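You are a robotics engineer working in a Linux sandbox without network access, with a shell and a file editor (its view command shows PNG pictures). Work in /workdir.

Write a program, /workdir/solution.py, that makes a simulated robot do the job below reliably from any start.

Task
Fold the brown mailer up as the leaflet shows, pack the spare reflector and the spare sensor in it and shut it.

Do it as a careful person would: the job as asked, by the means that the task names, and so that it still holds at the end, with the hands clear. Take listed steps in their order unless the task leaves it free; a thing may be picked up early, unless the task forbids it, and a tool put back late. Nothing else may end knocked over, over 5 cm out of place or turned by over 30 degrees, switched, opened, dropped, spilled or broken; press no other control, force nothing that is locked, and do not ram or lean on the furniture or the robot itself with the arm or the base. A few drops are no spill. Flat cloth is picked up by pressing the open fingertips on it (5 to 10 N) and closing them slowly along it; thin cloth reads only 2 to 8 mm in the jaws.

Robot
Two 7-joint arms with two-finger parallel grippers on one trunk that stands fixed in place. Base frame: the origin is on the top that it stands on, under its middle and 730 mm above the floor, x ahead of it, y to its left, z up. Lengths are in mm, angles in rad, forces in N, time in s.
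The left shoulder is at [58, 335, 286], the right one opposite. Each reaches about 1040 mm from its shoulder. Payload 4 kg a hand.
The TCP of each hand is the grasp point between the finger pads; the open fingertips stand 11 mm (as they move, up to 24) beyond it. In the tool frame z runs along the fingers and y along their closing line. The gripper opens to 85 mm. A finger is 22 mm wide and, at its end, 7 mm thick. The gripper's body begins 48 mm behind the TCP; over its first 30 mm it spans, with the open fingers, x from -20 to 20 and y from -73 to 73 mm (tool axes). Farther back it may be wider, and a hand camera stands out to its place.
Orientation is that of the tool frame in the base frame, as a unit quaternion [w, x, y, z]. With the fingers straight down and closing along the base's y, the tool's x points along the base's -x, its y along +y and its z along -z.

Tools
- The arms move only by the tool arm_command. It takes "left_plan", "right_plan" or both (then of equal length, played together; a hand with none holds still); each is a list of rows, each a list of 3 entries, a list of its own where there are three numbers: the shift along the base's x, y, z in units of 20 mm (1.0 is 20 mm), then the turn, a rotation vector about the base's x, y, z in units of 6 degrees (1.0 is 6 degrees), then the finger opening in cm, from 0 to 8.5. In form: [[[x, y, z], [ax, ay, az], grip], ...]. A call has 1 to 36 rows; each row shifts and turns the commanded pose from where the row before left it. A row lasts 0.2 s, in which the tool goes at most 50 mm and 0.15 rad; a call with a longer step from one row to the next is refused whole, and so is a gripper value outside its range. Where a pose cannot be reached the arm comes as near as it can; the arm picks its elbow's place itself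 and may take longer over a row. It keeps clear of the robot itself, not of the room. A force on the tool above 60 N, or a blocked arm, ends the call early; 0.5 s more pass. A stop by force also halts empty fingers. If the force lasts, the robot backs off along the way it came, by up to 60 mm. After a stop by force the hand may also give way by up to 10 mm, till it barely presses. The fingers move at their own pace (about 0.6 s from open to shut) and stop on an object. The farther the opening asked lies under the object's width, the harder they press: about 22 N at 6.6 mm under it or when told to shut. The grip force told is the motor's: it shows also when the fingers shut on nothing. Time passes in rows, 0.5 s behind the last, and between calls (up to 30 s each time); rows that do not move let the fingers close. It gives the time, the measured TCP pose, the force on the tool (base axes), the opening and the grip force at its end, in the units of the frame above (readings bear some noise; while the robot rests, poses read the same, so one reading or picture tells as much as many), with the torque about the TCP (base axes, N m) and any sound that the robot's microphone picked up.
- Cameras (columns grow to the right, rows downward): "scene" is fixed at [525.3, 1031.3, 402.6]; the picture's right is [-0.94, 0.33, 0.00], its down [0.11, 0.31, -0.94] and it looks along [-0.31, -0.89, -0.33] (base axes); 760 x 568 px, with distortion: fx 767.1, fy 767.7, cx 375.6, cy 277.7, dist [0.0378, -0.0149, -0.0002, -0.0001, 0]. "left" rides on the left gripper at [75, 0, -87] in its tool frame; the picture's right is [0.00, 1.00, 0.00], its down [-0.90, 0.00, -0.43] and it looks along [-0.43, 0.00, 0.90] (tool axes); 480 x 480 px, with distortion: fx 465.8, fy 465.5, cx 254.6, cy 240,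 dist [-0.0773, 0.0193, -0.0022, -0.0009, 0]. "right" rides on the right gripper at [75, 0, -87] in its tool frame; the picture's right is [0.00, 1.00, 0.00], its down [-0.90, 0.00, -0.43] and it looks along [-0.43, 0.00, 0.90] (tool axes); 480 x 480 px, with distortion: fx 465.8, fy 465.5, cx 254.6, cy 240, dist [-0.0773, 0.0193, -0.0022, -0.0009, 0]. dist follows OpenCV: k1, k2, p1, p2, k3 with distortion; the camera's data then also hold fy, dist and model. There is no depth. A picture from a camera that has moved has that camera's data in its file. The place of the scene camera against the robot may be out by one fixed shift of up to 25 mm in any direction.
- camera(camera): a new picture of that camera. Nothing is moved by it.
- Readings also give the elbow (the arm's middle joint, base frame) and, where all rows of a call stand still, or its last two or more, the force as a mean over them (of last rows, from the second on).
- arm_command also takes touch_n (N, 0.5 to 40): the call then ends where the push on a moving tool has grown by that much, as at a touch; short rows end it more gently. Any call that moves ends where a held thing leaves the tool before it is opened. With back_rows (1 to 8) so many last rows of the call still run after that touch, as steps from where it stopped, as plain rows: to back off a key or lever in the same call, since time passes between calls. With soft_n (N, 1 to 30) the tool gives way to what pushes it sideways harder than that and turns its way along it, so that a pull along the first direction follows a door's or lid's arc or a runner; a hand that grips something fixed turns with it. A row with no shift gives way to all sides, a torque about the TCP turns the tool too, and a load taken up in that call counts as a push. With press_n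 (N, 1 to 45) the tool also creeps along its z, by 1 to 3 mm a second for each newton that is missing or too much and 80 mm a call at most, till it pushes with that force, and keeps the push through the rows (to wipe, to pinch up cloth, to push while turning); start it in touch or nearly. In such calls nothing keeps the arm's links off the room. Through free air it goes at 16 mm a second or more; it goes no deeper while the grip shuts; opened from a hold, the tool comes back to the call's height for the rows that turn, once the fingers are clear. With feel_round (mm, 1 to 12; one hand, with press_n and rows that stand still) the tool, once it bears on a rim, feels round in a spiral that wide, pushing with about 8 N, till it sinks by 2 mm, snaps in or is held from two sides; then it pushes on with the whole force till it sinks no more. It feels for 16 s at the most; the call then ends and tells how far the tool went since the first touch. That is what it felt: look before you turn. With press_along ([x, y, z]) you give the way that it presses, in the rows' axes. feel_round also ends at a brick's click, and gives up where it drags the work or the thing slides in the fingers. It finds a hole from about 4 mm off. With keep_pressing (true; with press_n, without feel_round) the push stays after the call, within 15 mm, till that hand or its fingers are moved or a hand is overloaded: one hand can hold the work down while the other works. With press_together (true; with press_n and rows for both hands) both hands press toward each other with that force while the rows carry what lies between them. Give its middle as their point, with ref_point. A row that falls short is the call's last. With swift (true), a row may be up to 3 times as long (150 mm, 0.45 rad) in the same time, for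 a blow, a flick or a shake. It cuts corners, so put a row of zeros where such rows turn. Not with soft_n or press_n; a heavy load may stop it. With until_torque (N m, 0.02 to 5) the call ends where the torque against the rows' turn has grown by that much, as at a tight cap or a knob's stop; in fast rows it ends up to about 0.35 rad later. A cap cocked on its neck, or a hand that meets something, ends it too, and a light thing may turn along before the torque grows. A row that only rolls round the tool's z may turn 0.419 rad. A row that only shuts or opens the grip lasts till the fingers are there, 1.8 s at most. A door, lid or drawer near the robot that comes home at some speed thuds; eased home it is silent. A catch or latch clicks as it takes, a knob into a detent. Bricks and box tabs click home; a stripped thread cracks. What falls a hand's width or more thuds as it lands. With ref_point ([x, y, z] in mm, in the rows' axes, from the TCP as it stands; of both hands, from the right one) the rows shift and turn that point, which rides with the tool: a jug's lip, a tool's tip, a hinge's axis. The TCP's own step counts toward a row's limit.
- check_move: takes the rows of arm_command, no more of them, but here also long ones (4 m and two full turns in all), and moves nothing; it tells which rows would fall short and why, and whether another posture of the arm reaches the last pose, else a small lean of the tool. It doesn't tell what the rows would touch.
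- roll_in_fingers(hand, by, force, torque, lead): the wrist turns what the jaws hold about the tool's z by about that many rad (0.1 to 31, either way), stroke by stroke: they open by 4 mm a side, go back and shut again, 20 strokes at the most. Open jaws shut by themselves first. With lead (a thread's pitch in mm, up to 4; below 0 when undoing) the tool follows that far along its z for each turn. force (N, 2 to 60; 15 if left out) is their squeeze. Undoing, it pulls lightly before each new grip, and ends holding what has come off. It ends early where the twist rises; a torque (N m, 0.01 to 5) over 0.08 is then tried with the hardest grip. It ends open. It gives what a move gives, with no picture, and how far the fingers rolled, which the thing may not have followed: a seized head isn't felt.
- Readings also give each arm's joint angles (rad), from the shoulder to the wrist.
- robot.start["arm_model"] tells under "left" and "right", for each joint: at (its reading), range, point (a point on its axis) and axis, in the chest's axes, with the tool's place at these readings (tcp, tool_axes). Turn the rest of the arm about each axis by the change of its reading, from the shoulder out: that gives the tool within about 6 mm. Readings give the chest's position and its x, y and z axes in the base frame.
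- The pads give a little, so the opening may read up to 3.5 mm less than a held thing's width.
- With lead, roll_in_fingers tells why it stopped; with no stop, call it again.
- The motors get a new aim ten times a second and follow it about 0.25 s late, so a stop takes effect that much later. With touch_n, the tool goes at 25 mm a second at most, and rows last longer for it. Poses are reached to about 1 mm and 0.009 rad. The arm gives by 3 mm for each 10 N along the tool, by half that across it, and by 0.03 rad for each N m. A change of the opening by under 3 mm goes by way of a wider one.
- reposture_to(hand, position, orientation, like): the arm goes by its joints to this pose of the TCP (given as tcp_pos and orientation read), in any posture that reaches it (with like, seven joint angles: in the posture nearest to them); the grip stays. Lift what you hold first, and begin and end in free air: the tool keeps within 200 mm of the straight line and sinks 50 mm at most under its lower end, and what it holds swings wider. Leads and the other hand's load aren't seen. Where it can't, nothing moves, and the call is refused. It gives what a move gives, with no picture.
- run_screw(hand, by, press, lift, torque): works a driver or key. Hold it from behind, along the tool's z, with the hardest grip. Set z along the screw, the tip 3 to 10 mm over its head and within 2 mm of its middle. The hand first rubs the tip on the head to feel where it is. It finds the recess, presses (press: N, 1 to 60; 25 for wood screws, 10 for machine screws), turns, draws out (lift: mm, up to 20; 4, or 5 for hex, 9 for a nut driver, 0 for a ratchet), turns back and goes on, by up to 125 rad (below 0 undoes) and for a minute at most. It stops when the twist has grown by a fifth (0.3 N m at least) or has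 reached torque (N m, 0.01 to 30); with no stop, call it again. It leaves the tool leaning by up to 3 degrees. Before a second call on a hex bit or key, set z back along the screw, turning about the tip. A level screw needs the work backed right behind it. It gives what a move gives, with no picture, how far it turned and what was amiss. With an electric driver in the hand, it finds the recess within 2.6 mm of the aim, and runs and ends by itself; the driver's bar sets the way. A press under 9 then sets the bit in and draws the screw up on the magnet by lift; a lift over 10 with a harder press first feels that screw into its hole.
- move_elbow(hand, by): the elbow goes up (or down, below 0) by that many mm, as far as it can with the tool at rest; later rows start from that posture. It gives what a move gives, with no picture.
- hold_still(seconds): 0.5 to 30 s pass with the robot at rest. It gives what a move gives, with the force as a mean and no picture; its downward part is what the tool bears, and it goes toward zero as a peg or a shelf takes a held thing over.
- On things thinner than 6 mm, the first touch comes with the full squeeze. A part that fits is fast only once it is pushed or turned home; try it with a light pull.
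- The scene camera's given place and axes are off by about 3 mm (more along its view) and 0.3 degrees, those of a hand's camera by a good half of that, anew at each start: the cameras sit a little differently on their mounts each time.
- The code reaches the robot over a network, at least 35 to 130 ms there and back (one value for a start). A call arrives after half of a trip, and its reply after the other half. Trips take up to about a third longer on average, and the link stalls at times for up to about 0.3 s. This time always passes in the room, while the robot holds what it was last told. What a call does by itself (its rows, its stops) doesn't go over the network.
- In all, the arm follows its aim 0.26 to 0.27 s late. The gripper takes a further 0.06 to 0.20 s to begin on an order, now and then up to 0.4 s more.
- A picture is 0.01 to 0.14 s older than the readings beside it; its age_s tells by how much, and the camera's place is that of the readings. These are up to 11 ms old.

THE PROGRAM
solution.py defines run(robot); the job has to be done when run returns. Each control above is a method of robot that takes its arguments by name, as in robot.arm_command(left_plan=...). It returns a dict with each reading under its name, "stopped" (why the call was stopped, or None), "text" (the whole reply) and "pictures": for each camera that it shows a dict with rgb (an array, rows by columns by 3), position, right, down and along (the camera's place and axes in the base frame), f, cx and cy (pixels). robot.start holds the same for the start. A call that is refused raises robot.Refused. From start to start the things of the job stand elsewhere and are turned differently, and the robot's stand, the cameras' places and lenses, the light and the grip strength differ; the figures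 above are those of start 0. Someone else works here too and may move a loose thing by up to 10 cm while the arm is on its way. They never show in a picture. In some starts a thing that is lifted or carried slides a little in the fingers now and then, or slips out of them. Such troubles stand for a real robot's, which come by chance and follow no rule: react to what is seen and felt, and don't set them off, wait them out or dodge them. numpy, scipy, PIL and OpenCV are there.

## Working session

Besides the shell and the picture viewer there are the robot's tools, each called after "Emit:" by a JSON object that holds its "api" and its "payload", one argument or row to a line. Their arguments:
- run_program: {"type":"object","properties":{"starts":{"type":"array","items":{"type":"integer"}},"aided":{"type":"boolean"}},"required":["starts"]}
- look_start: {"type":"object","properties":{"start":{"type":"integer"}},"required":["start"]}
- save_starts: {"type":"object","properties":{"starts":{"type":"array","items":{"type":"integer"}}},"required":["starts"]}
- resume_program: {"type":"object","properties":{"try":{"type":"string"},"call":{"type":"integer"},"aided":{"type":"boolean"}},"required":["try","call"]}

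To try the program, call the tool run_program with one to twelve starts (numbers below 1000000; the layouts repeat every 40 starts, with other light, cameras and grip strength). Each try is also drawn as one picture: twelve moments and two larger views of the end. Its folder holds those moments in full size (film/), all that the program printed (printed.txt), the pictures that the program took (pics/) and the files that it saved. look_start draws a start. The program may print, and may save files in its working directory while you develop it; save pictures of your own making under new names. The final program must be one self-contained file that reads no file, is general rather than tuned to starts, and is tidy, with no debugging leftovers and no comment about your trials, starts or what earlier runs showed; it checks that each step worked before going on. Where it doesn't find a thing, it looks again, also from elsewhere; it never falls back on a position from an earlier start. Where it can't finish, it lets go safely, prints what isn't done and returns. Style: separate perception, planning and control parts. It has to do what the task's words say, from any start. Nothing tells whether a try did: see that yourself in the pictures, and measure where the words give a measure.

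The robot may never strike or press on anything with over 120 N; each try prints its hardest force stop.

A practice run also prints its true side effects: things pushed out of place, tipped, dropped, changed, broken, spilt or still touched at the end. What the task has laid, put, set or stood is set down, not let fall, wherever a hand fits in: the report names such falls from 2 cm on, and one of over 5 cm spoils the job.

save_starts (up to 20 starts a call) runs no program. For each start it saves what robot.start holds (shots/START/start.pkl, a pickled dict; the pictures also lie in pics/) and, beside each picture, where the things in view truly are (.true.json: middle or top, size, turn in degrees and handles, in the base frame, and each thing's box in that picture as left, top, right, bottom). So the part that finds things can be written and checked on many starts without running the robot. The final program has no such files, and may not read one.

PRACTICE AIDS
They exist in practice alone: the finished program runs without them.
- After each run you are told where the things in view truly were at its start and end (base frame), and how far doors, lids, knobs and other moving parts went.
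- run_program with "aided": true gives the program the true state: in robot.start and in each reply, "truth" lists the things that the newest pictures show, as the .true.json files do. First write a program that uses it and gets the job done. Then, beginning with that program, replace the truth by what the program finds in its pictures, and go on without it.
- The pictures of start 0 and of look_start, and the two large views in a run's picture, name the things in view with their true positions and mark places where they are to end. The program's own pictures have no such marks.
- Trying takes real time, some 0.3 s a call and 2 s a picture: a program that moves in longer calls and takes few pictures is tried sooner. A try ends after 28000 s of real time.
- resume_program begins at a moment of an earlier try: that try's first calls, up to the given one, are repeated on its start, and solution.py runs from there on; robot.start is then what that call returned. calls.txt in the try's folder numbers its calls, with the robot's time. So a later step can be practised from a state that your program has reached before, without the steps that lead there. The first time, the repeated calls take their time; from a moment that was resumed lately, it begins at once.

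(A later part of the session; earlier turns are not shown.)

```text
start 114: the program ran to its end; ended at 774 s after 310 calls; force stops 0; side effects: none; picture: runs/074_start114/film.png
truly, at the start (base frame, mm): brown mailer middle [204.0, -77.0, 2.0], turned 92.0 degrees; spare reflector middle [26.0, 144.0, 9.0], turned 63.0 degrees; brown mailer inside top [200.0, -77.0, 3.0], turned 92.0 degrees; spare sensor middle [209.0, -450.0, 11.0], turned -130.0 degrees; brown mailer left front ear middle [306.0, -208.0, 2.0], turned to -0.0 degrees (shut 90.0, open 0.0); brown mailer left inner wall middle [212.0, -286.0, 2.0], turned to 0.0 degrees (shut 90.0, open 0.0); brown mailer left wall top middle [211.0, -252.0, 2.0], turned to 0.0 degrees (shut 90.0, open 0.0); brown mailer left outer wall middle [210.0, -217.0, 2.0], turned to 0.0 degrees (shut 90.0, open 0.0); brown mailer front wall middle [302.0, -73.0, 2.0], turned to 0.0 degrees (shut 90.0, open 0.0); brown mailer right front ear middle [296.0, 61.0, 2.0], turned to -0.0 degrees (shut 90.0, open 0.0)
truly, at the end (base frame, mm): brown mailer middle [280.0, -2.0, 2.0], turned 90.0 degrees; brown mailer right wall top middle [280.0, 103.0, 64.0], turned to 92.2 degrees (shut 90.0, open 0.0); brown mailer left wall top middle [280.0, -107.0, 65.0], turned to 90.9 degrees (shut 90.0, open 0.0); brown mailer right front ear middle [317.0, 103.0, 33.0], turned to 89.6 degrees (shut 90.0, open 0.0); brown mailer left front ear middle [317.0, -107.0, 33.0], turned to 89.6 degrees (shut 90.0, open 0.0); brown mailer right outer wall middle [280.0, 107.0, 33.0], turned to 89.6 degrees (shut 90.0, open 0.0); brown mailer right lid wing middle [277.0, 95.0, 39.0], turned to 89.0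 degrees (shut 90.0, open 0.0); brown mailer left outer wall middle [280.0, -111.0, 33.0], turned to 89.6 degrees (shut 90.0, open 0.0); brown mailer right inner wall middle [280.0, 99.0, 33.0], turned to 87.2 degrees (shut 90.0, open 0.0); brown mailer left lid wing middle [277.0, -99.0, 39.0], turned to 89.0 degrees (shut 90.0, open 0.0); brown mailer left inner wall middle [280.0, -103.0, 33.0], turned to 88.4 degrees (shut 90.0, open 0.0); brown mailer lid middle [276.0, -2.0, 62.0], turned to 93.9 degrees (shut 90.0, open 0.0); brown mailer front wall middle [347.0, -2.0, 33.0], turned to 88.1 degrees (shut 90.0, open 0.0); brown mailer tuck flap middle [342.0, -2.0, 32.0], turned to 85.3 degrees (shut 90.0, open 0.0); brown mailer back wall middle [212.0, -2.0, 33.0], turned to 88.1 degrees (shut 90.0, open 0.0)
truly, parts that move: brown mailer left front ear turns from 90 (shut) to 0 (open) degrees: -0 at the start, -78.8 to 170.7 on the way, 89.6 at the end; brown mailer left inner wall turns from 90 (shut) to 0 (open) degrees: 0 at the start, 0 to 110.2 on the way, 88.4 at the end; brown mailer left wall top turns from 90 (shut) to 0 (open) degrees: 0 at the start, 0 to 94.3 on the way, 90.9 at the end; brown mailer left outer wall turns from 90 (shut) to 0 (open) degrees: 0 at the start, -0.1 to 90.4 on the way, 89.6 at the end; brown mailer front wall turns from 90 (shut) to 0 (open) degrees: 0 at the start, 0 to 162.1 on the way, 88.1 at the end; brown mailer right front ear turns from 90 (shut) to 0 (open) degrees: -0 at the start, -78.8 to 166.6 on the way, 89.6 at the end; brown mailer right inner wall turns from 90 (shut) to 0 (open) degrees: 0 at the start, 0 to 108.9 on the way, 87.2 at the end; brown mailer right wall top turns from 90 (shut) to 0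 (open) degrees: 0 at the start, 0 to 98.4 on the way, 92.2 at the end
clear away: the hand with the reflector was stopped (stopped in row 8 (right hand): the force on the tool changed by as much as was asked; the commanded pose now lies on the row's line, as far along as the tool got)
fold front wall: the front wall does not stay up
Done: the mailer is folded, packed and shut.

start 118: the program ran to its end; ended at 641 s after 252 calls; force stops 0; side effects: none; picture: runs/074_start118/film.png
truly, at the start (base frame, mm): brown mailer middle [156.0, -20.0, 2.0], turned 76.0 degrees; spare reflector middle [180.0, 308.0, 9.0], turned 159.0 degrees; brown mailer inside top [153.0, -19.0, 3.0], turned 76.0 degrees; spare sensor middle [262.0, -374.0, 11.0], turned 111.0 degrees; brown mailer right front ear middle [283.0, 87.0, 2.0], turned to -0.0 degrees (shut 90.0, open 0.0); brown mailer front wall middle [251.0, -44.0, 2.0], turned to 0.0 degrees (shut 90.0, open 0.0); brown mailer right wall top middle [199.0, 149.0, 2.0], turned to 0.0 degrees (shut 90.0, open 0.0); brown mailer right inner wall middle [208.0, 183.0, 2.0], turned to 0.0 degrees (shut 90.0, open 0.0); brown mailer right outer wall middle [191.0, 116.0, 2.0], turned to 0.0 degrees (shut 90.0, open 0.0); brown mailer left front ear middle [217.0, -174.0, 2.0], turned to -0.0 degrees (shut 90.0, open 0.0)
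truly, at the end (base frame, mm): brown mailer middle [279.0, 0.0, 2.0], turned 91.0 degrees; brown mailer right wall top middle [278.0, 105.0, 65.0], turned to 90.8 degrees (shut 90.0, open 0.0); brown mailer left wall top middle [281.0, -105.0, 64.0], turned to 91.1 degrees (shut 90.0, open 0.0); brown mailer right front ear middle [317.0, 106.0, 34.0], turned to 89.5 degrees (shut 90.0, open 0.0); brown mailer left front ear middle [320.0, -105.0, 34.0], turned to 89.5 degrees (shut 90.0, open 0.0); brown mailer right outer wall middle [278.0, 109.0, 33.0], turned to 89.5 degrees (shut 90.0, open 0.0); brown mailer left outer wall middle [281.0, -109.0, 33.0], turned to 89.5 degrees (shut 90.0, open 0.0); brown mailer right lid wing middle [274.0, 97.0, 39.0], turned to 89.0 degrees (shut 90.0, open 0.0); brown mailer left lid wing middle [276.0, -97.0, 39.0], turned to 89.0 degrees (shut 90.0, open 0.0); brown mailer right inner wall middle [278.0, 101.0, 33.0], turned to 88.6 degrees (shut 90.0, open 0.0); brown mailer left inner wall middle [281.0, -101.0, 33.0], turned to 88.2 degrees (shut 90.0, open 0.0); brown mailer lid middle [274.0, 0.0, 62.0], turned to 95.2 degrees (shut 90.0, open 0.0); brown mailer front wall middle [348.0, 1.0, 33.0], turned to 85.1 degrees (shut 90.0, open 0.0); brown mailer tuck flap middle [341.0, 1.0, 32.0], turned to 83.8 degrees (shut 90.0, open 0.0); brown mailer back wall middle [211.0, -1.0, 33.0], turned to 86.8 degrees (shut 90.0, open 0.0)
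truly, parts that move: brown mailer right front ear turns from 90 (shut) to 0 (open) degrees: -0 at the start, -78.9 to 164.9 on the way, 89.5 at the end; brown mailer front wall turns from 90 (shut) to 0 (open) degrees: 0 at the start, 0 to 161.8 on the way, 85.1 at the end; brown mailer right wall top turns from 90 (shut) to 0 (open) degrees: 0 at the start, 0 to 94.7 on the way, 90.8 at the end; brown mailer right inner wall turns from 90 (shut) to 0 (open) degrees: 0 at the start, 0 to 109.7 on the way, 88.6 at the end; brown mailer right outer wall turns from 90 (shut) to 0 (open) degrees: 0 at the start, -0.1 to 90.4 on the way, 89.5 at the end; brown mailer left front ear turns from 90 (shut) to 0 (open) degrees: -0 at the start, -78.9 to 165.4 on the way, 89.5 at the end; brown mailer left wall top turns from 90 (shut) to 0 (open) degrees: 0 at the start, 0 to 92.7 on the way, 91.1 at the end; brown mailer left outer wall turns from 90 (shut) to 0 (open) degrees: 0 at the start, -0.1 to 90.4 on the way, 89.5 at the end
Done: the mailer is folded, packed and shut.

start 80: the program ran to its end; ended at 688 s after 265 calls; force stops 0; side effects: none; picture: runs/074_start80/film.png
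truly, at the start (base frame, mm): brown mailer middle [258.0, 75.0, 2.0], turned 58.0 degrees; spare reflector middle [244.0, 467.0, 9.0], turned -116.0 degrees; brown mailer inside top [254.0, 77.0, 3.0], turned 58.0 degrees; spare sensor middle [95.0, -134.0, 11.0], turned -32.0 degrees; brown mailer front wall middle [340.0, 22.0, 2.0], turned to 0.0 degrees (shut 90.0, open 0.0); brown mailer right front ear middle [412.0, 137.0, 2.0], turned to -0.0 degrees (shut 90.0, open 0.0); brown mailer right outer wall middle [333.0, 193.0, 2.0], turned to 0.0 degrees (shut 90.0, open 0.0); brown mailer right inner wall middle [370.0, 251.0, 2.0], turned to 0.0 degrees (shut 90.0, open 0.0); brown mailer left front ear middle [267.0, -91.0, 2.0], turned to -0.0 degrees (shut 90.0, open 0.0); brown mailer right wall top middle [352.0, 222.0, 2.0], turned to 0.0 degrees (shut 90.0, open 0.0); brown mailer left outer wall middle [183.0, -43.0, 2.0], turned to 0.0 degrees (shut 90.0, open 0.0); brown mailer back wall middle [175.0, 128.0, 2.0], turned to -0.0 degrees (shut 90.0, open 0.0); brown mailer left wall top middle [164.0, -73.0, 2.0], turned to 0.0 degrees (shut 90.0, open 0.0); brown mailer right back ear middle [249.0, 240.0, 2.0], turned to 0.0 degrees (shut 90.0, open 0.0); brown mailer left inner wall middle [145.0, -102.0, 2.0], turned to 0.0 degrees (shut 90.0, open 0.0); brown mailer left back ear middle [104.0, 13.0, 2.0], turned to 0.0 degrees (shut 90.0, open 0.0)
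truly, at the end (base frame, mm): brown mailer middle [278.0, 2.0, 2.0], turned 90.0 degrees; brown mailer left wall top middle [277.0, -103.0, 64.0], turned to 91.8 degrees (shut 90.0, open 0.0); brown mailer right wall top middle [279.0, 107.0, 64.0], turned to 92.2 degrees (shut 90.0, open 0.0); brown mailer left front ear middle [316.0, -103.0, 34.0], turned to 89.6 degrees (shut 90.0, open 0.0); brown mailer right front ear middle [318.0, 107.0, 34.0], turned to 89.6 degrees (shut 90.0, open 0.0); brown mailer left outer wall middle [277.0, -106.0, 33.0], turned to 89.5 degrees (shut 90.0, open 0.0); brown mailer right outer wall middle [279.0, 111.0, 33.0], turned to 89.5 degrees (shut 90.0, open 0.0); brown mailer left lid wing middle [274.0, -95.0, 39.0], turned to 89.0 degrees (shut 90.0, open 0.0); brown mailer right lid wing middle [275.0, 100.0, 39.0], turned to 89.0 degrees (shut 90.0, open 0.0); brown mailer left inner wall middle [277.0, -99.0, 33.0], turned to 87.6 degrees (shut 90.0, open 0.0); brown mailer right inner wall middle [279.0, 104.0, 33.0], turned to 87.1 degrees (shut 90.0, open 0.0); brown mailer lid middle [274.0, 2.0, 62.0], turned to 94.6 degrees (shut 90.0, open 0.0); brown mailer front wall middle [347.0, 2.0, 33.0], turned to 86.3 degrees (shut 90.0, open 0.0); brown mailer tuck flap middle [340.0, 2.0, 32.0], turned to 84.5 degrees (shut 90.0, open 0.0); brown mailer back wall middle [210.0, 3.0, 33.0], turned to 87.4 degrees (shut 90.0, open 0.0)
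truly, parts that move: brown mailer front wall turns from 90 (shut) to 0 (open) degrees: 0 at the start, 0 to 161.7 on the way, 86.3 at the end; brown mailer right front ear turns from 90 (shut) to 0 (open) degrees: -0 at the start, -78.9 to 170.8 on the way, 89.6 at the end; brown mailer right outer wall turns from 90 (shut) to 0 (open) degrees: 0 at the start, -0.1 to 90.4 on the way, 89.5 at the end; brown mailer right inner wall turns from 90 (shut) to 0 (open) degrees: 0 at the start, 0 to 108.4 on the way, 87.1 at the end; brown mailer left front ear turns from 90 (shut) to 0 (open) degrees: -0 at the start, -78.9 to 169 on the way, 89.6 at the end; brown mailer right wall top turns from 90 (shut) to 0 (open) degrees: 0 at the start, 0 to 98.7 on the way, 92.2 at the end; brown mailer left outer wall turns from 90 (shut) to 0 (open) degrees: 0 at the start, -0.1 to 90.4 on the way, 89.5 at the end; brown mailer back wall turns from 90 (shut) to 0 (open) degrees: -0 at the start, -0 to 90.2 on the way, 87.4 at the end
Done: the mailer is folded, packed and shut.

start 82: the program ran to its end; ended at 658 s after 268 calls; force stops 0; side effects: none; picture: runs/074_start82/film.png
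truly, at the start (base frame, mm): brown mailer middle [209.0, -46.0, 2.0], turned 68.0 degrees; spare reflector middle [187.0, 277.0, 9.0], turned -41.0 degrees; brown mailer inside top [205.0, -44.0, 3.0], turned 68.0 degrees; spare sensor middle [290.0, -343.0, 11.0], turned -157.0 degrees; brown mailer right front ear middle [349.0, 43.0, 2.0], turned to -0.0 degrees (shut 90.0, open 0.0); brown mailer right inner wall middle [288.0, 148.0, 2.0], turned to 0.0 degrees (shut 90.0, open 0.0); brown mailer right outer wall middle [262.0, 84.0, 2.0], turned to 0.0 degrees (shut 90.0, open 0.0); brown mailer front wall middle [300.0, -82.0, 2.0], turned to 0.0 degrees (shut 90.0, open 0.0); brown mailer left front ear middle [248.0, -207.0, 2.0], turned to -0.0 degrees (shut 90.0, open 0.0); brown mailer right back ear middle [170.0, 116.0, 2.0], turned to 0.0 degrees (shut 90.0, open 0.0); brown mailer left outer wall middle [157.0, -176.0, 2.0], turned to 0.0 degrees (shut 90.0, open 0.0)
truly, at the end (base frame, mm): brown mailer middle [278.0, -1.0, 2.0], turned 89.0 degrees; brown mailer right wall top middle [279.0, 104.0, 64.0], turned to 91.9 degrees (shut 90.0, open 0.0); brown mailer left wall top middle [277.0, -107.0, 64.0], turned to 91.2 degrees (shut 90.0, open 0.0); brown mailer right front ear middle [318.0, 103.0, 34.0], turned to 89.6 degrees (shut 90.0, open 0.0); brown mailer left front ear middle [316.0, -107.0, 34.0], turned to 89.6 degrees (shut 90.0, open 0.0); brown mailer right outer wall middle [279.0, 107.0, 33.0], turned to 89.5 degrees (shut 90.0, open 0.0); brown mailer left outer wall middle [277.0, -110.0, 33.0], turned to 89.5 degrees (shut 90.0, open 0.0); brown mailer right lid wing middle [274.0, 96.0, 39.0], turned to 89.0 degrees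 (shut 90.0, open 0.0); brown mailer right inner wall middle [279.0, 100.0, 33.0], turned to 87.4 degrees (shut 90.0, open 0.0); brown mailer left lid wing middle [272.0, -99.0, 39.0], turned to 89.0 degrees (shut 90.0, open 0.0); brown mailer left inner wall middle [277.0, -103.0, 33.0], turned to 88.2 degrees (shut 90.0, open 0.0); brown mailer lid middle [273.0, -1.0, 62.0], turned to 95.6 degrees (shut 90.0, open 0.0); brown mailer front wall middle [347.0, -2.0, 33.0], turned to 86.4 degrees (shut 90.0, open 0.0); brown mailer tuck flap middle [339.0, -2.0, 32.0], turned to 83.4 degrees (shut 90.0, open 0.0); brown mailer back wall middle [210.0, -1.0, 33.0], turned to 86.4 degrees (shut 90.0, open 0.0)
truly, parts that move: brown mailer right front ear turns from 90 (shut) to 0 (open) degrees: -0 at the start, -78.8 to 170.2 on the way, 89.6 at the end; brown mailer right inner wall turns from 90 (shut) to 0 (open) degrees: 0 at the start, 0 to 110.7 on the way, 87.4 at the end; brown mailer right outer wall turns from 90 (shut) to 0 (open) degrees: 0 at the start, -0.1 to 90.4 on the way, 89.5 at the end; brown mailer front wall turns from 90 (shut) to 0 (open) degrees: 0 at the start, 0 to 161.8 on the way, 86.4 at the end; brown mailer left front ear turns from 90 (shut) to 0 (open) degrees: -0 at the start, -78.8 to 166.2 on the way, 89.6 at the end; brown mailer right back ear turns from 90 (shut) to 0 (open) degrees: 0 at the start, 0 to 172 on the way, 89.6 at the end; brown mailer left outer wall turns from 90 (shut) to 0 (open) degrees: 0 at the start, -0.1 to 90.4 on the way, 89.5 at the end; brown mailer left wall top turns from 90 (shut) to 0 (open) degrees: 0 at the start, 0 to 93.8 on the way, 91.2 at the end
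Done: the mailer is folded, packed and shut.

start 84: the program ran to its end; ended at 682 s after 277 calls; force stops 0; side effects: none; picture: runs/074_start84/film.png
truly, at the start (base frame, mm): brown mailer middle [202.0, 122.0, 2.0], turned 54.0 degrees; spare reflector middle [192.0, 409.0, 9.0], turned 178.0 degrees; brown mailer inside top [199.0, 125.0, 3.0], turned 54.0 degrees; spare sensor middle [98.0, -193.0, 11.0], turned -145.0 degrees; brown mailer right front ear middle [360.0, 175.0, 2.0], turned to -0.0 degrees (shut 90.0, open 0.0); brown mailer front wall middle [281.0, 65.0, 2.0], turned to 0.0 degrees (shut 90.0, open 0.0); brown mailer right outer wall middle [285.0, 236.0, 2.0], turned to 0.0 degrees (shut 90.0, open 0.0); brown mailer right wall top middle [305.0, 264.0, 2.0], turned to 0.0 degrees (shut 90.0, open 0.0); brown mailer right inner wall middle [325.0, 292.0, 2.0], turned to 0.0 degrees (shut 90.0, open 0.0); brown mailer right back ear middle [203.0, 288.0, 2.0], turned to 0.0 degrees (shut 90.0, open 0.0); brown mailer left outer wall middle [120.0, 9.0, 2.0], turned to 0.0 degrees (shut 90.0, open 0.0); brown mailer back wall middle [123.0, 180.0, 2.0], turned to -0.0 degrees (shut 90.0, open 0.0)
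truly, at the end (base frame, mm): brown mailer middle [280.0, 0.0, 2.0], turned 88.0 degrees; brown mailer right wall top middle [283.0, 105.0, 64.0], turned to 91.7 degrees (shut 90.0, open 0.0); brown mailer left wall top middle [277.0, -105.0, 65.0], turned to 90.4 degrees (shut 90.0, open 0.0); brown mailer right front ear middle [321.0, 104.0, 34.0], turned to 89.5 degrees (shut 90.0, open 0.0); brown mailer left front ear middle [316.0, -106.0, 34.0], turned to 89.5 degrees (shut 90.0, open 0.0); brown mailer right outer wall middle [283.0, 109.0, 33.0], turned to 89.5 degrees (shut 90.0, open 0.0); brown mailer right lid wing middle [277.0, 98.0, 38.0], turned to 89.0 degrees (shut 90.0, open 0.0); brown mailer left outer wall middle [277.0, -108.0, 33.0], turned to 89.5 degrees (shut 90.0, open 0.0); brown mailer right inner wall middle [283.0, 101.0, 33.0], turned to 87.6 degrees (shut 90.0, open 0.0); brown mailer left lid wing middle [272.0, -97.0, 38.0], turned to 89.0 degrees (shut 90.0, open 0.0); brown mailer left inner wall middle [277.0, -101.0, 33.0], turned to 89.0 degrees (shut 90.0, open 0.0); brown mailer lid middle [274.0, 0.0, 62.0], turned to 95.9 degrees (shut 90.0, open 0.0); brown mailer front wall middle [349.0, -2.0, 33.0], turned to 86.2 degrees (shut 90.0, open 0.0); brown mailer tuck flap middle [341.0, -2.0, 32.0], turned to 83.0 degrees (shut 90.0, open 0.0); brown mailer back wall middle [211.0, 2.0, 33.0], turned to 86.1 degrees (shut 90.0, open 0.0)
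truly, parts that move: brown mailer right front ear turns from 90 (shut) to 0 (open) degrees: -0 at the start, -78.8 to 170 on the way, 89.5 at the end; brown mailer front wall turns from 90 (shut) to 0 (open) degrees: 0 at the start, 0 to 161.8 on the way, 86.2 at the end; brown mailer right outer wall turns from 90 (shut) to 0 (open) degrees: 0 at the start, -0.1 to 90.4 on the way, 89.5 at the end; brown mailer right wall top turns from 90 (shut) to 0 (open) degrees: 0 at the start, -0.1 to 95.4 on the way, 91.7 at the end; brown mailer right inner wall turns from 90 (shut) to 0 (open) degrees: 0 at the start, 0 to 110.3 on the way, 87.6 at the end; brown mailer right back ear turns from 90 (shut) to 0 (open) degrees: 0 at the start, 0 to 172 on the way, 89.5 at the end; brown mailer left outer wall turns from 90 (shut) to 0 (open) degrees: 0 at the start, -0.1 to 90.4 on the way, 89.5 at the end; brown mailer back wall turns from 90 (shut) to 0 (open) degrees: -0 at the start, -0 to 89.1 on the way, 86.1 at the end
Done: the mailer is folded, packed and shut.

start 87: the program ran to its end; ended at 671 s after 266 calls; force stops 0; side effects: none; picture: runs/074_start87/film.png
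truly, at the start (base frame, mm): brown mailer middle [280.0, 50.0, 2.0], turned 72.0 degrees; spare reflector middle [181.0, 340.0, 9.0], turned -16.0 degrees; brown mailer inside top [276.0, 52.0, 3.0], turned 72.0 degrees; spare sensor middle [208.0, -265.0, 11.0], turned -126.0 degrees; brown mailer right inner wall middle [344.0, 249.0, 2.0], turned to 0.0 degrees (shut 90.0, open 0.0); brown mailer right front ear middle [413.0, 149.0, 2.0], turned to -0.0 degrees (shut 90.0, open 0.0); brown mailer left front ear middle [330.0, -108.0, 2.0], turned to -0.0 degrees (shut 90.0, open 0.0); brown mailer right wall top middle [334.0, 217.0, 2.0], turned to 0.0 degrees (shut 90.0, open 0.0); brown mailer right outer wall middle [323.0, 184.0, 2.0], turned to 0.0 degrees (shut 90.0, open 0.0); brown mailer front wall middle [373.0, 20.0, 2.0], turned to 0.0 degrees (shut 90.0, open 0.0); brown mailer left outer wall middle [236.0, -83.0, 2.0], turned to 0.0 degrees (shut 90.0, open 0.0); brown mailer left wall top middle [226.0, -116.0, 2.0], turned to 0.0 degrees (shut 90.0, open 0.0); brown mailer left inner wall middle [215.0, -149.0, 2.0], turned to 0.0 degrees (shut 90.0, open 0.0); brown mailer right back ear middle [229.0, 208.0, 2.0], turned to 0.0 degrees (shut 90.0, open 0.0); brown mailer left back ear middle [146.0, -48.0, 2.0], turned to 0.0 degrees (shut 90.0, open 0.0); brown mailer back wall middle [186.0, 81.0, 2.0], turned to -0.0 degrees (shut 90.0, open 0.0)
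truly, at the end (base frame, mm): brown mailer middle [284.0, 0.0, 2.0], turned 90.0 degrees; brown mailer right wall top middle [284.0, 105.0, 64.0], turned to 92.5 degrees (shut 90.0, open 0.0); brown mailer left wall top middle [285.0, -106.0, 64.0], turned to 91.7 degrees (shut 90.0, open 0.0); brown mailer right front ear middle [322.0, 105.0, 33.0], turned to 89.6 degrees (shut 90.0, open 0.0); brown mailer left front ear middle [323.0, -105.0, 33.0], turned to 89.6 degrees (shut 90.0, open 0.0); brown mailer right outer wall middle [284.0, 108.0, 33.0], turned to 89.6 degrees (shut 90.0, open 0.0); brown mailer left outer wall middle [285.0, -109.0, 33.0], turned to 89.5 degrees (shut 90.0, open 0.0); brown mailer right lid wing middle [280.0, 97.0, 39.0], turned to 89.0 degrees (shut 90.0, open 0.0); brown mailer left lid wing middle [281.0, -98.0, 39.0], turned to 89.0 degrees (shut 90.0, open 0.0); brown mailer right inner wall middle [284.0, 101.0, 33.0], turned to 86.9 degrees (shut 90.0, open 0.0); brown mailer left inner wall middle [285.0, -102.0, 33.0], turned to 87.7 degrees (shut 90.0, open 0.0); brown mailer lid middle [280.0, 0.0, 62.0], turned to 94.5 degrees (shut 90.0, open 0.0); brown mailer front wall middle [353.0, 0.0, 33.0], turned to 86.6 degrees (shut 90.0, open 0.0); brown mailer tuck flap middle [346.0, 0.0, 32.0], turned to 84.7 degrees (shut 90.0, open 0.0); brown mailer back wall middle [216.0, -1.0, 33.0], turned to 87.6 degrees (shut 90.0, open 0.0)
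truly, parts that move: brown mailer right inner wall turns from 90 (shut) to 0 (open) degrees: 0 at the start, 0 to 104.1 on the way, 86.9 at the end; brown mailer right front ear turns from 90 (shut) to 0 (open) degrees: -0 at the start, -78.8 to 172 on the way, 89.6 at the end; brown mailer left front ear turns from 90 (shut) to 0 (open) degrees: -0 at the start, -78.8 to 167.1 on the way, 89.6 at the end; brown mailer right wall top turns from 90 (shut) to 0 (open) degrees: 0 at the start, 0 to 96.5 on the way, 92.5 at the end; brown mailer right outer wall turns from 90 (shut) to 0 (open) degrees: 0 at the start, -0.1 to 90.4 on the way, 89.6 at the end; brown mailer front wall turns from 90 (shut) to 0 (open) degrees: 0 at the start, 0 to 161.8 on the way, 86.6 at the end; brown mailer left outer wall turns from 90 (shut) to 0 (open) degrees: 0 at the start, -0.1 to 90.4 on the way, 89.5 at the end; brown mailer left wall top turns from 90 (shut) to 0 (open) degrees: 0 at the start, 0 to 93.8 on the way, 91.7 at the end
Done: the mailer is folded, packed and shut.

start 88: the program ran to its end; ended at 683 s after 277 calls; force stops 0; side effects: none; picture: runs/074_start88/film.png
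truly, at the start (base frame, mm): brown mailer middle [229.0, -67.0, 2.0], turned 81.0 degrees; spare reflector middle [305.0, 293.0, 9.0], turned 6.0 degrees; brown mailer inside top [225.0, -67.0, 3.0], turned 81.0 degrees; spare sensor middle [151.0, -409.0, 11.0], turned -141.0 degrees; brown mailer right front ear middle [346.0, 51.0, 2.0], turned to -0.0 degrees (shut 90.0, open 0.0); brown mailer right inner wall middle [262.0, 139.0, 2.0], turned to 0.0 degrees (shut 90.0, open 0.0); brown mailer right wall top middle [256.0, 105.0, 2.0], turned to 0.0 degrees (shut 90.0, open 0.0); brown mailer right outer wall middle [251.0, 71.0, 2.0], turned to 0.0 degrees (shut 90.0, open 0.0); brown mailer front wall middle [326.0, -83.0, 2.0], turned to 0.0 degrees (shut 90.0, open 0.0); lid middle [280.0, -860.0, 22.0], turned -90.0 degrees; dustpan middle [420.0, -950.0, 399.0], turned -90.0 degrees; brown mailer right back ear middle [155.0, 81.0, 2.0], turned to 0.0 degrees (shut 90.0, open 0.0); penetrating oil can middle [280.0, -860.0, -51.0], turned -90.0 degrees
truly, at the end (base frame, mm): brown mailer middle [279.0, 2.0, 2.0], turned 91.0 degrees; brown mailer right wall top middle [278.0, 107.0, 64.0], turned to 92.3 degrees (shut 90.0, open 0.0); brown mailer left wall top middle [281.0, -103.0, 65.0], turned to 90.6 degrees (shut 90.0, open 0.0); brown mailer right front ear middle [316.0, 108.0, 33.0], turned to 89.6 degrees (shut 90.0, open 0.0); brown mailer left front ear middle [319.0, -102.0, 33.0], turned to 89.6 degrees (shut 90.0, open 0.0); brown mailer right outer wall middle [278.0, 111.0, 33.0], turned to 89.6 degrees (shut 90.0, open 0.0); brown mailer right lid wing middle [275.0, 100.0, 39.0], turned to 89.0 degrees (shut 90.0, open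 0.0); brown mailer left outer wall middle [281.0, -106.0, 33.0], turned to 89.5 degrees (shut 90.0, open 0.0); brown mailer left lid wing middle [278.0, -95.0, 39.0], turned to 89.0 degrees (shut 90.0, open 0.0); brown mailer right inner wall middle [278.0, 104.0, 33.0], turned to 87.0 degrees (shut 90.0, open 0.0); brown mailer left inner wall middle [281.0, -99.0, 33.0], turned to 88.8 degrees (shut 90.0, open 0.0); brown mailer lid middle [276.0, 2.0, 62.0], turned to 94.0 degrees (shut 90.0, open 0.0); brown mailer front wall middle [348.0, 3.0, 33.0], turned to 86.8 degrees (shut 90.0, open 0.0); brown mailer tuck flap middle [342.0, 3.0, 32.0], turned to 85.2 degrees (shut 90.0, open 0.0); brown mailer back wall middle [212.0, 1.0, 33.0], turned to 88.1 degrees (shut 90.0, open 0.0)
truly, parts that move: brown mailer right front ear turns from 90 (shut) to 0 (open) degrees: -0 at the start, -78.9 to 170.5 on the way, 89.6 at the end; brown mailer right inner wall turns from 90 (shut) to 0 (open) degrees: 0 at the start, 0 to 100.7 on the way, 87 at the end; brown mailer right wall top turns from 90 (shut) to 0 (open) degrees: 0 at the start, 0 to 96.5 on the way, 92.3 at the end; brown mailer right outer wall turns from 90 (shut) to 0 (open) degrees: 0 at the start, -0.1 to 90.4 on the way, 89.6 at the end; brown mailer front wall turns from 90 (shut) to 0 (open) degrees: 0 at the start, 0 to 161.8 on the way, 86.8 at the end; brown mailer right back ear turns from 90 (shut) to 0 (open) degrees: 0 at the start, 0 to 172 on the way, 89.6 at the end; brown mailer left front ear turns from 90 (shut) to 0 (open) degrees: -0 at the start, -78.9 to 168.4 on the way, 89.6 at the end; brown mailer left wall top turns from 90 (shut) to 0 (open) degrees: 0 at the start, 0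 to 94 on the way, 90.6 at the end
Done: the mailer is folded, packed and shut.

start 89: the program ran to its end; ended at 801 s after 310 calls; force stops 0; side effects: none; picture: runs/074_start89/film.png
truly, at the start (base frame, mm): brown mailer middle [130.0, -121.0, 2.0], turned -91.0 degrees; spare reflector middle [82.0, -558.0, 9.0], turned 98.0 degrees; brown mailer inside top [134.0, -121.0, 3.0], turned -91.0 degrees; spare sensor middle [257.0, 227.0, 11.0], turned 43.0 degrees; brown mailer tuck flap middle [417.0, -125.0, 2.0], turned to -0.0 degrees (shut 90.0, open 0.0); rusty roller middle [165.0, -934.0, 28.0], turned -90.0 degrees; leaflet middle [472.0, 210.0, 133.0], turned -82.0 degrees; roller cradle middle [165.0, -970.0, 10.0], turned -90.0 degrees; brown mailer left lid wing middle [327.0, -3.0, 2.0], turned to 0.0 degrees (shut 90.0, open 0.0); rusty roller middle [165.0, -1006.0, 28.0], turned -90.0 degrees; brown mailer lid middle [324.0, -123.0, 2.0], turned to -0.0 degrees (shut 90.0, open 0.0); brown mailer right lid wing middle [324.0, -244.0, 2.0], turned to 0.0 degrees (shut 90.0, open 0.0); brown mailer left back ear middle [228.0, 13.0, 2.0], turned to 0.0 degrees (shut 90.0, open 0.0); brown mailer back wall middle [228.0, -122.0, 2.0], turned to -0.0 degrees (shut 90.0, open 0.0)
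truly, at the end (base frame, mm): brown mailer middle [190.0, -160.0, 2.0], turned 91.0 degrees; brown mailer right wall top middle [187.0, -55.0, 65.0], turned to 86.6 degrees (shut 90.0, open 0.0); brown mailer left wall top middle [192.0, -265.0, 64.0], turned to 91.8 degrees (shut 90.0, open 0.0); brown mailer right front ear middle [226.0, -54.0, 34.0], turned to 89.5 degrees (shut 90.0, open 0.0); brown mailer left front ear middle [231.0, -264.0, 34.0], turned to 89.5 degrees (shut 90.0, open 0.0); brown mailer left outer wall middle [192.0, -268.0, 33.0], turned to 89.5 degrees (shut 90.0, open 0.0); brown mailer right outer wall middle [187.0, -51.0, 33.0], turned to 89.5 degrees (shut 90.0, open 0.0); brown mailer right inner wall middle [187.0, -58.0, 34.0], turned to 92.7 degrees (shut 90.0, open 0.0); brown mailer right lid wing middle [181.0, -63.0, 38.0], turned to 89.0 degrees (shut 90.0, open 0.0); brown mailer left lid wing middle [186.0, -257.0, 38.0], turned to 89.0 degrees (shut 90.0, open 0.0); brown mailer left inner wall middle [192.0, -261.0, 33.0], turned to 87.5 degrees (shut 90.0, open 0.0); brown mailer lid middle [183.0, -160.0, 62.0], turned to 96.7 degrees (shut 90.0, open 0.0); brown mailer front wall middle [259.0, -158.0, 33.0], turned to 85.6 degrees (shut 90.0, open 0.0); brown mailer tuck flap middle [250.0, -158.0, 32.0], turned to 82.1 degrees (shut 90.0, open 0.0); brown mailer back wall middle [121.0, -161.0, 33.0], turned to 85.3 degrees (shut 90.0, open 0.0); leaflet middle [473.0, 214.0, 133.0], turned -82.0 degrees
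truly, parts that move: brown mailer tuck flap turns from 90 (shut) to 0 (open) degrees: -0 at the start, -0 to 110.9 on the way, 82.1 at the end; brown mailer left lid wing turns from 90 (shut) to 0 (open) degrees: 0 at the start, -0.5 to 93.7 on the way, 89 at the end; brown mailer lid turns from 90 (shut) to 0 (open) degrees: -0 at the start, -25.1 to 96.8 on the way, 96.7 at the end; brown mailer right lid wing turns from 90 (shut) to 0 (open) degrees: 0 at the start, 0 to 96.9 on the way, 89 at the end; brown mailer left back ear turns from 90 (shut) to 0 (open) degrees: 0 at the start, 0 to 172 on the way, 89.5 at the end; brown mailer back wall turns from 90 (shut) to 0 (open) degrees: -0 at the start, -0.3 to 90.4 on the way, 85.3 at the end; brown mailer right back ear turns from 90 (shut) to 0 (open) degrees: 0 at the start, 0 to 172 on the way, 89.5 at the end; brown mailer right outer wall turns from 90 (shut) to 0 (open) degrees: 0 at the start, -0.1 to 90.5 on the way, 89.5 at the end
Done: the mailer is folded, packed and shut.

start 91: the program ran to its end; ended at 656 s after 257 calls; force stops 0; side effects: none; picture: runs/074_start91/film.png
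truly, at the start (base frame, mm): brown mailer middle [219.0, -35.0, 2.0], turned 91.0 degrees; spare reflector middle [278.0, 355.0, 9.0], turned 46.0 degrees; brown mailer inside top [215.0, -35.0, 3.0], turned 91.0 degrees; spare sensor middle [183.0, -407.0, 11.0], turned 97.0 degrees; brown mailer left front ear middle [317.0, -169.0, 2.0], turned to -0.0 degrees (shut 90.0, open 0.0); brown mailer right front ear middle [315.0, 100.0, 2.0], turned to -0.0 degrees (shut 90.0, open 0.0); brown mailer front wall middle [317.0, -34.0, 2.0], turned to 0.0 degrees (shut 90.0, open 0.0); brown mailer left inner wall middle [221.0, -245.0, 2.0], turned to 0.0 degrees (shut 90.0, open 0.0); brown mailer left wall top middle [221.0, -210.0, 2.0], turned to 0.0 degrees (shut 90.0, open 0.0); brown mailer left outer wall middle [220.0, -175.0, 2.0], turned to 0.0 degrees (shut 90.0, open 0.0); brown mailer right outer wall middle [218.0, 105.0, 2.0], turned to 0.0 degrees (shut 90.0, open 0.0); brown mailer right wall top middle [217.0, 140.0, 2.0], turned to 0.0 degrees (shut 90.0, open 0.0); brown mailer right inner wall middle [217.0, 174.0, 2.0], turned to 0.0 degrees (shut 90.0, open 0.0); brown mailer right back ear middle [121.0, 99.0, 2.0], turned to 0.0 degrees (shut 90.0, open 0.0); brown mailer left back ear middle [124.0, -171.0, 2.0], turned to 0.0 degrees (shut 90.0, open 0.0); brown mailer back wall middle [121.0, -36.0, 2.0], turned to -0.0 degrees (shut 90.0, open 0.0)
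truly, at the end (base frame, mm): brown mailer middle [284.0, 2.0, 2.0], turned 90.0 degrees; brown mailer left wall top middle [283.0, -103.0, 64.0], turned to 91.7 degrees (shut 90.0, open 0.0); brown mailer right wall top middle [284.0, 107.0, 64.0], turned to 92.0 degrees (shut 90.0, open 0.0); brown mailer left front ear middle [322.0, -103.0, 34.0], turned to 89.5 degrees (shut 90.0, open 0.0); brown mailer right front ear middle [323.0, 107.0, 34.0], turned to 89.5 degrees (shut 90.0, open 0.0); brown mailer left outer wall middle [283.0, -107.0, 33.0], turned to 89.5 degrees (shut 90.0, open 0.0); brown mailer right outer wall middle [284.0, 111.0, 33.0], turned to 89.5 degrees (shut 90.0, open 0.0); brown mailer left lid wing middle [279.0, -95.0, 39.0], turned to 89.0 degrees (shut 90.0, open 0.0); brown mailer right lid wing middle [280.0, 99.0, 39.0], turned to 89.0 degrees (shut 90.0, open 0.0); brown mailer left inner wall middle [283.0, -99.0, 33.0], turned to 87.7 degrees (shut 90.0, open 0.0); brown mailer right inner wall middle [284.0, 103.0, 33.0], turned to 87.3 degrees (shut 90.0, open 0.0); brown mailer lid middle [279.0, 2.0, 62.0], turned to 94.7 degrees (shut 90.0, open 0.0); brown mailer front wall middle [353.0, 2.0, 33.0], turned to 85.1 degrees (shut 90.0, open 0.0); brown mailer tuck flap middle [345.0, 2.0, 32.0], turned to 84.3 degrees (shut 90.0, open 0.0); brown mailer back wall middle [216.0, 2.0, 33.0], turned to 87.3 degrees (shut 90.0, open 0.0)
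truly, parts that move: brown mailer left front ear turns from 90 (shut) to 0 (open) degrees: -0 at the start, -78.9 to 167.8 on the way, 89.5 at the end; brown mailer right front ear turns from 90 (shut) to 0 (open) degrees: -0 at the start, -78.9 to 165.3 on the way, 89.5 at the end; brown mailer front wall turns from 90 (shut) to 0 (open) degrees: 0 at the start, 0 to 161.8 on the way, 85.1 at the end; brown mailer left inner wall turns from 90 (shut) to 0 (open) degrees: 0 at the start, 0 to 109.3 on the way, 87.7 at the end; brown mailer left wall top turns from 90 (shut) to 0 (open) degrees: 0 at the start, 0 to 93.5 on the way, 91.7 at the end; brown mailer left outer wall turns from 90 (shut) to 0 (open) degrees: 0 at the start, -0.1 to 90.4 on the way, 89.5 at the end; brown mailer right outer wall turns from 90 (shut) to 0 (open) degrees: 0 at the start, -0.1 to 90.4 on the way, 89.5 at the end; brown mailer right wall top turns from 90 (shut) to 0 (open) degrees: 0 at the start, 0 to 94.8 on the way, 92 at the end
Done: the mailer is folded, packed and shut.
```

```bash
cd /workdir && ls runs/074_start89/film | head -20; grep "STEP" runs/074_start89/log.txt; python3 - <<'E'
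import cv2,glob,numpy as np
F=sorted(glob.glob('/workdir/runs/074_start89/film/*'))
I=[cv2.imread(f) for f in F]; print([i.shape for i in I][:2])
cv2.imwrite('/workdir/pics/a.png',np.hstack([I[0],I[6]]))
E
```

```text
00_0s.png
01_30s.png
02_74s.png
03_98s.png
04_127s.png
05_190s.png
06_243s.png
07_342s.png
08_426s.png
09_528s.png
10_743s.png
11_801s.png
STEP 0 finding the mailer and the spare parts call=0 clock=0
STEP 1 making room call=34 clock=67
STEP 2 making room call=34 clock=67
STEP 3 turning the blank round call=34 clock=67
STEP 4 the front wall call=58 clock=147
STEP 5 the ears call=100 clock=264
STEP 6 the ears call=123 clock=328
STEP 7 the first side wall call=147 clock=392
STEP 8 the second side wall call=199 clock=523
STEP 9 packing the reflector call=232 clock=599
STEP 10 packing the sensor call=243 clock=630
STEP 11 the tuck flap call=254 clock=659
STEP 12 shutting the lid call=274 clock=720
[(400, 640, 3), (400, 640, 3)]
```

View /workdir/pics/a.png

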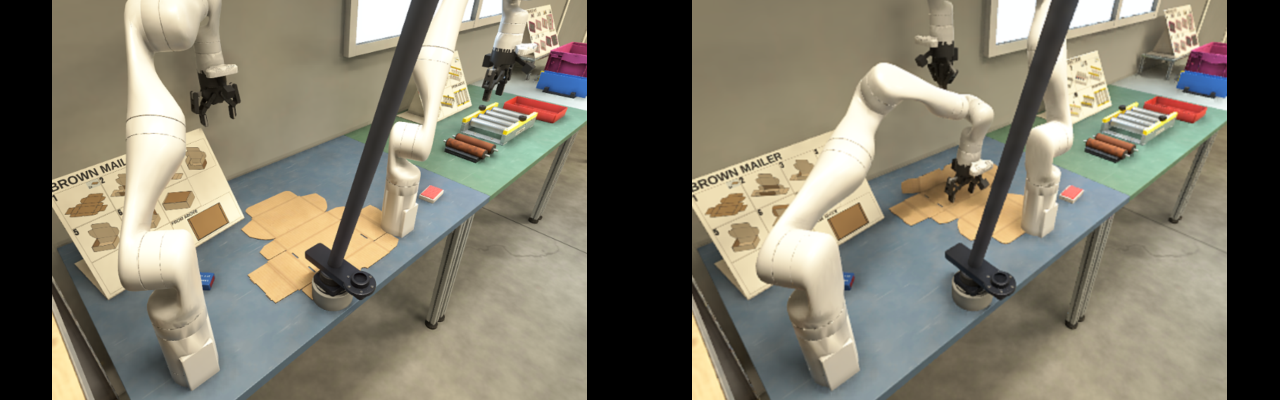

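```bash
cd /workdir && python3 - <<'E'
import cv2,glob,numpy as np
for run in ('074_start89','073_start9','073_start49'):
    F=sorted(glob.glob(f'/workdir/runs/{run}/film/*'))
    I=[cv2.imread(f,0).astype(np.float32) for f in F]
    out=[]
    for f,i in zip(F,I):
        a=I[0][175:250,56:100]; 
        w=np.eye(2,3,dtype=np.float32)
        try:
            c,w=cv2.findTransformECC(a,i[175:250,56:100],w,cv2.MOTION_TRANSLATION); out.append(f"{f.split('_')[-1][:-4]}:{w[0,2]:.2f},{w[1,2]:.2f}")
        except Exception as e: out.append('x')
    print(run,*out)
E
```

```text
074_start89 0s:0.00,-0.00 30s:-0.25,0.27 74s:-0.01,-0.01 98s:0.03,0.02 127s:-0.03,-0.01 190s:-0.02,0.00 243s:-0.02,-0.01 342s:-0.02,-0.03 426s:-0.02,-0.00 528s:-0.02,0.00 743s:0.01,0.00 801s:-1.82,0.76
073_start9 0s:0.00,-0.00 32s:18.98,2.67 77s:-5.09,-1.48 102s:9.16,16.19 x x x x 400s:7.96,8.19 x x x
073_start49 0s:-0.00,0.00 31s:-0.03,-0.04 75s:-0.03,-0.05 99s:-0.03,-0.06 129s:-0.03,-0.01 187s:-0.01,-0.02 240s:-0.00,-0.02 350s:-0.03,-0.07 445s:-0.04,-0.04 554s:-0.03,-0.01 774s:-0.03,-0.03 840s:-0.02,0.01
```

```bash
cd /workdir && sed -n '/STEP 12/,$p' runs/074_start89/log.txt | cut -c1-170; awk '$2>738' runs/074_start89/calls.txt | head -3
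```

```text
STEP 12 shutting the lid call=274 clock=720
#275 go_home:1187 r 405,-288,389 g85 | 
REPOSTURE right [ 359.2 -534.9  329.5] sw-11 None
#277 enter_wings:1816 l 233,11,205 e2,1,3 g70 r 232,-309,201 g71 | 
#278 enter_wings:1817 l 227,-3,167 g3 sw-56 r 229,-296,168 g3 | x=292 Lid=9 
#279 enter_wings:1820 l 275,-57,163 F0,2,-1 g3 r 278,-242,164 F-1,-1,4 g3 | y=-146 yaw=93 rW=97 lW=93 
#280 enter_wings:1824 l 174,-68,163 g3 r 174,-254,164 g3 | x=189 y=-159 
#281 enter_wings:1825 l 214,-68,124 g3 r 215,-253,127 F0,1,6 g3 | yaw=91 
#282 enter_wings:1826 l 228,-66,90 F2,4,1 g3 r 229,-254,94 F-1,-2,5 g3 | rW=94 
#283 leave_wing:1830 l 267,-64,104 g22 | rW=88 
#284 leave_wing:1831 l 307,31,161 e0,0,-4 g0 | Lid=55 
#285 shut_lid:1847 l 243,28,228 g0 | 
#286 shut_lid:1848 l 117,-159,117 g0 sw47 | 
#287 shut_lid:1849 l 126,-162,107 g0 sw46 | 
#288 leave_wing:1830 r 268,-257,106 g22 | lW=88 
#289 leave_wing:1831 r 311,-353,164 e2,-4,-1 g0 | 
#290 shut_lid:1851 r 273,-161,179 e3,-1,-1 g0 | 
#291 shut_lid:1853 r 270,-160,150 g0 | T=66 
#292 shut_lid:1853 r 261,-161,142 F2,0,1 g0 | T=84 
#293 shut_lid:1853 r 254,-161,137 e3,-1,0 F4,0,2 g0 | T=98 
#294 shut_lid:1853 r 250,-161,134 e4,-1,1 F3,0,3 g0 | T=107 
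#295 shut_lid:1855 l 129,-162,105 F-4,0,5 g0 sw46 r 254,-160,122 e3,-1,0 F4,0,1 g0 | Lid=61 
#296 shut_lid:1855 l 130,-162,103 F-4,-1,4 g0 r 257,-160,112 F4,-3,2 g0 | Lid=66 
#297 shut_lid:1855 l 131,-162,100 e-1,-1,3 F-3,1,8 g0 sw45 r 260,-159,102 F4,-1,0 g0 | Lid=71 T=106 
#298 shut_lid:1855 l 132,-162,99 e-1,-1,4 F-4,1,9 g0 sw48 r 263,-159,98 e3,0,1 F4,-1,0 g0 | Lid=73 T=102 
#299 shut_lid:1855 l 132,-162,98 e-1,-1,6 F-5,1,10 g0 sw48 r 265,-159,95 e3,0,1 F4,-1,0 g0 | T=100 
#300 shut_lid:1856 r 274,-159,151 g0 | F=86 Lid=75 T=92 
#301 shut_lid:1857 l 135,-162,95 e1,-2,5 F-3,0,10 g0 | Lid=80 
#302 shut_lid:1858 r 232,-159,102 g0 | Lid=90 T=87 
#303 shut_lid:1859 r 233,-160,87 e0,-1,3 F0,1,10 g0 | Lid=97 T=82 
#304 shut_lid:1860 l 136,-32,188 e3,-1,-1 g0 r 235,-289,184 g0 | lI=88 
#306 shut_lid:1862 l 258,13,190 g85 r 260,-336,190 g85 | 
SEEN#308 shut_lid:1862 mis=0.020 188.8,-160.0,91.2 Lid=99 OFF rfe:83/90 lfe:83/90
#309 hands_off:1308 l 258,13,200 g85 | 
#310 hands_off:1308 r 260,-335,200 g85 | 
280 740.8 s arm_command
281 742.9 s arm_command
282 744.7 s arm_command
```

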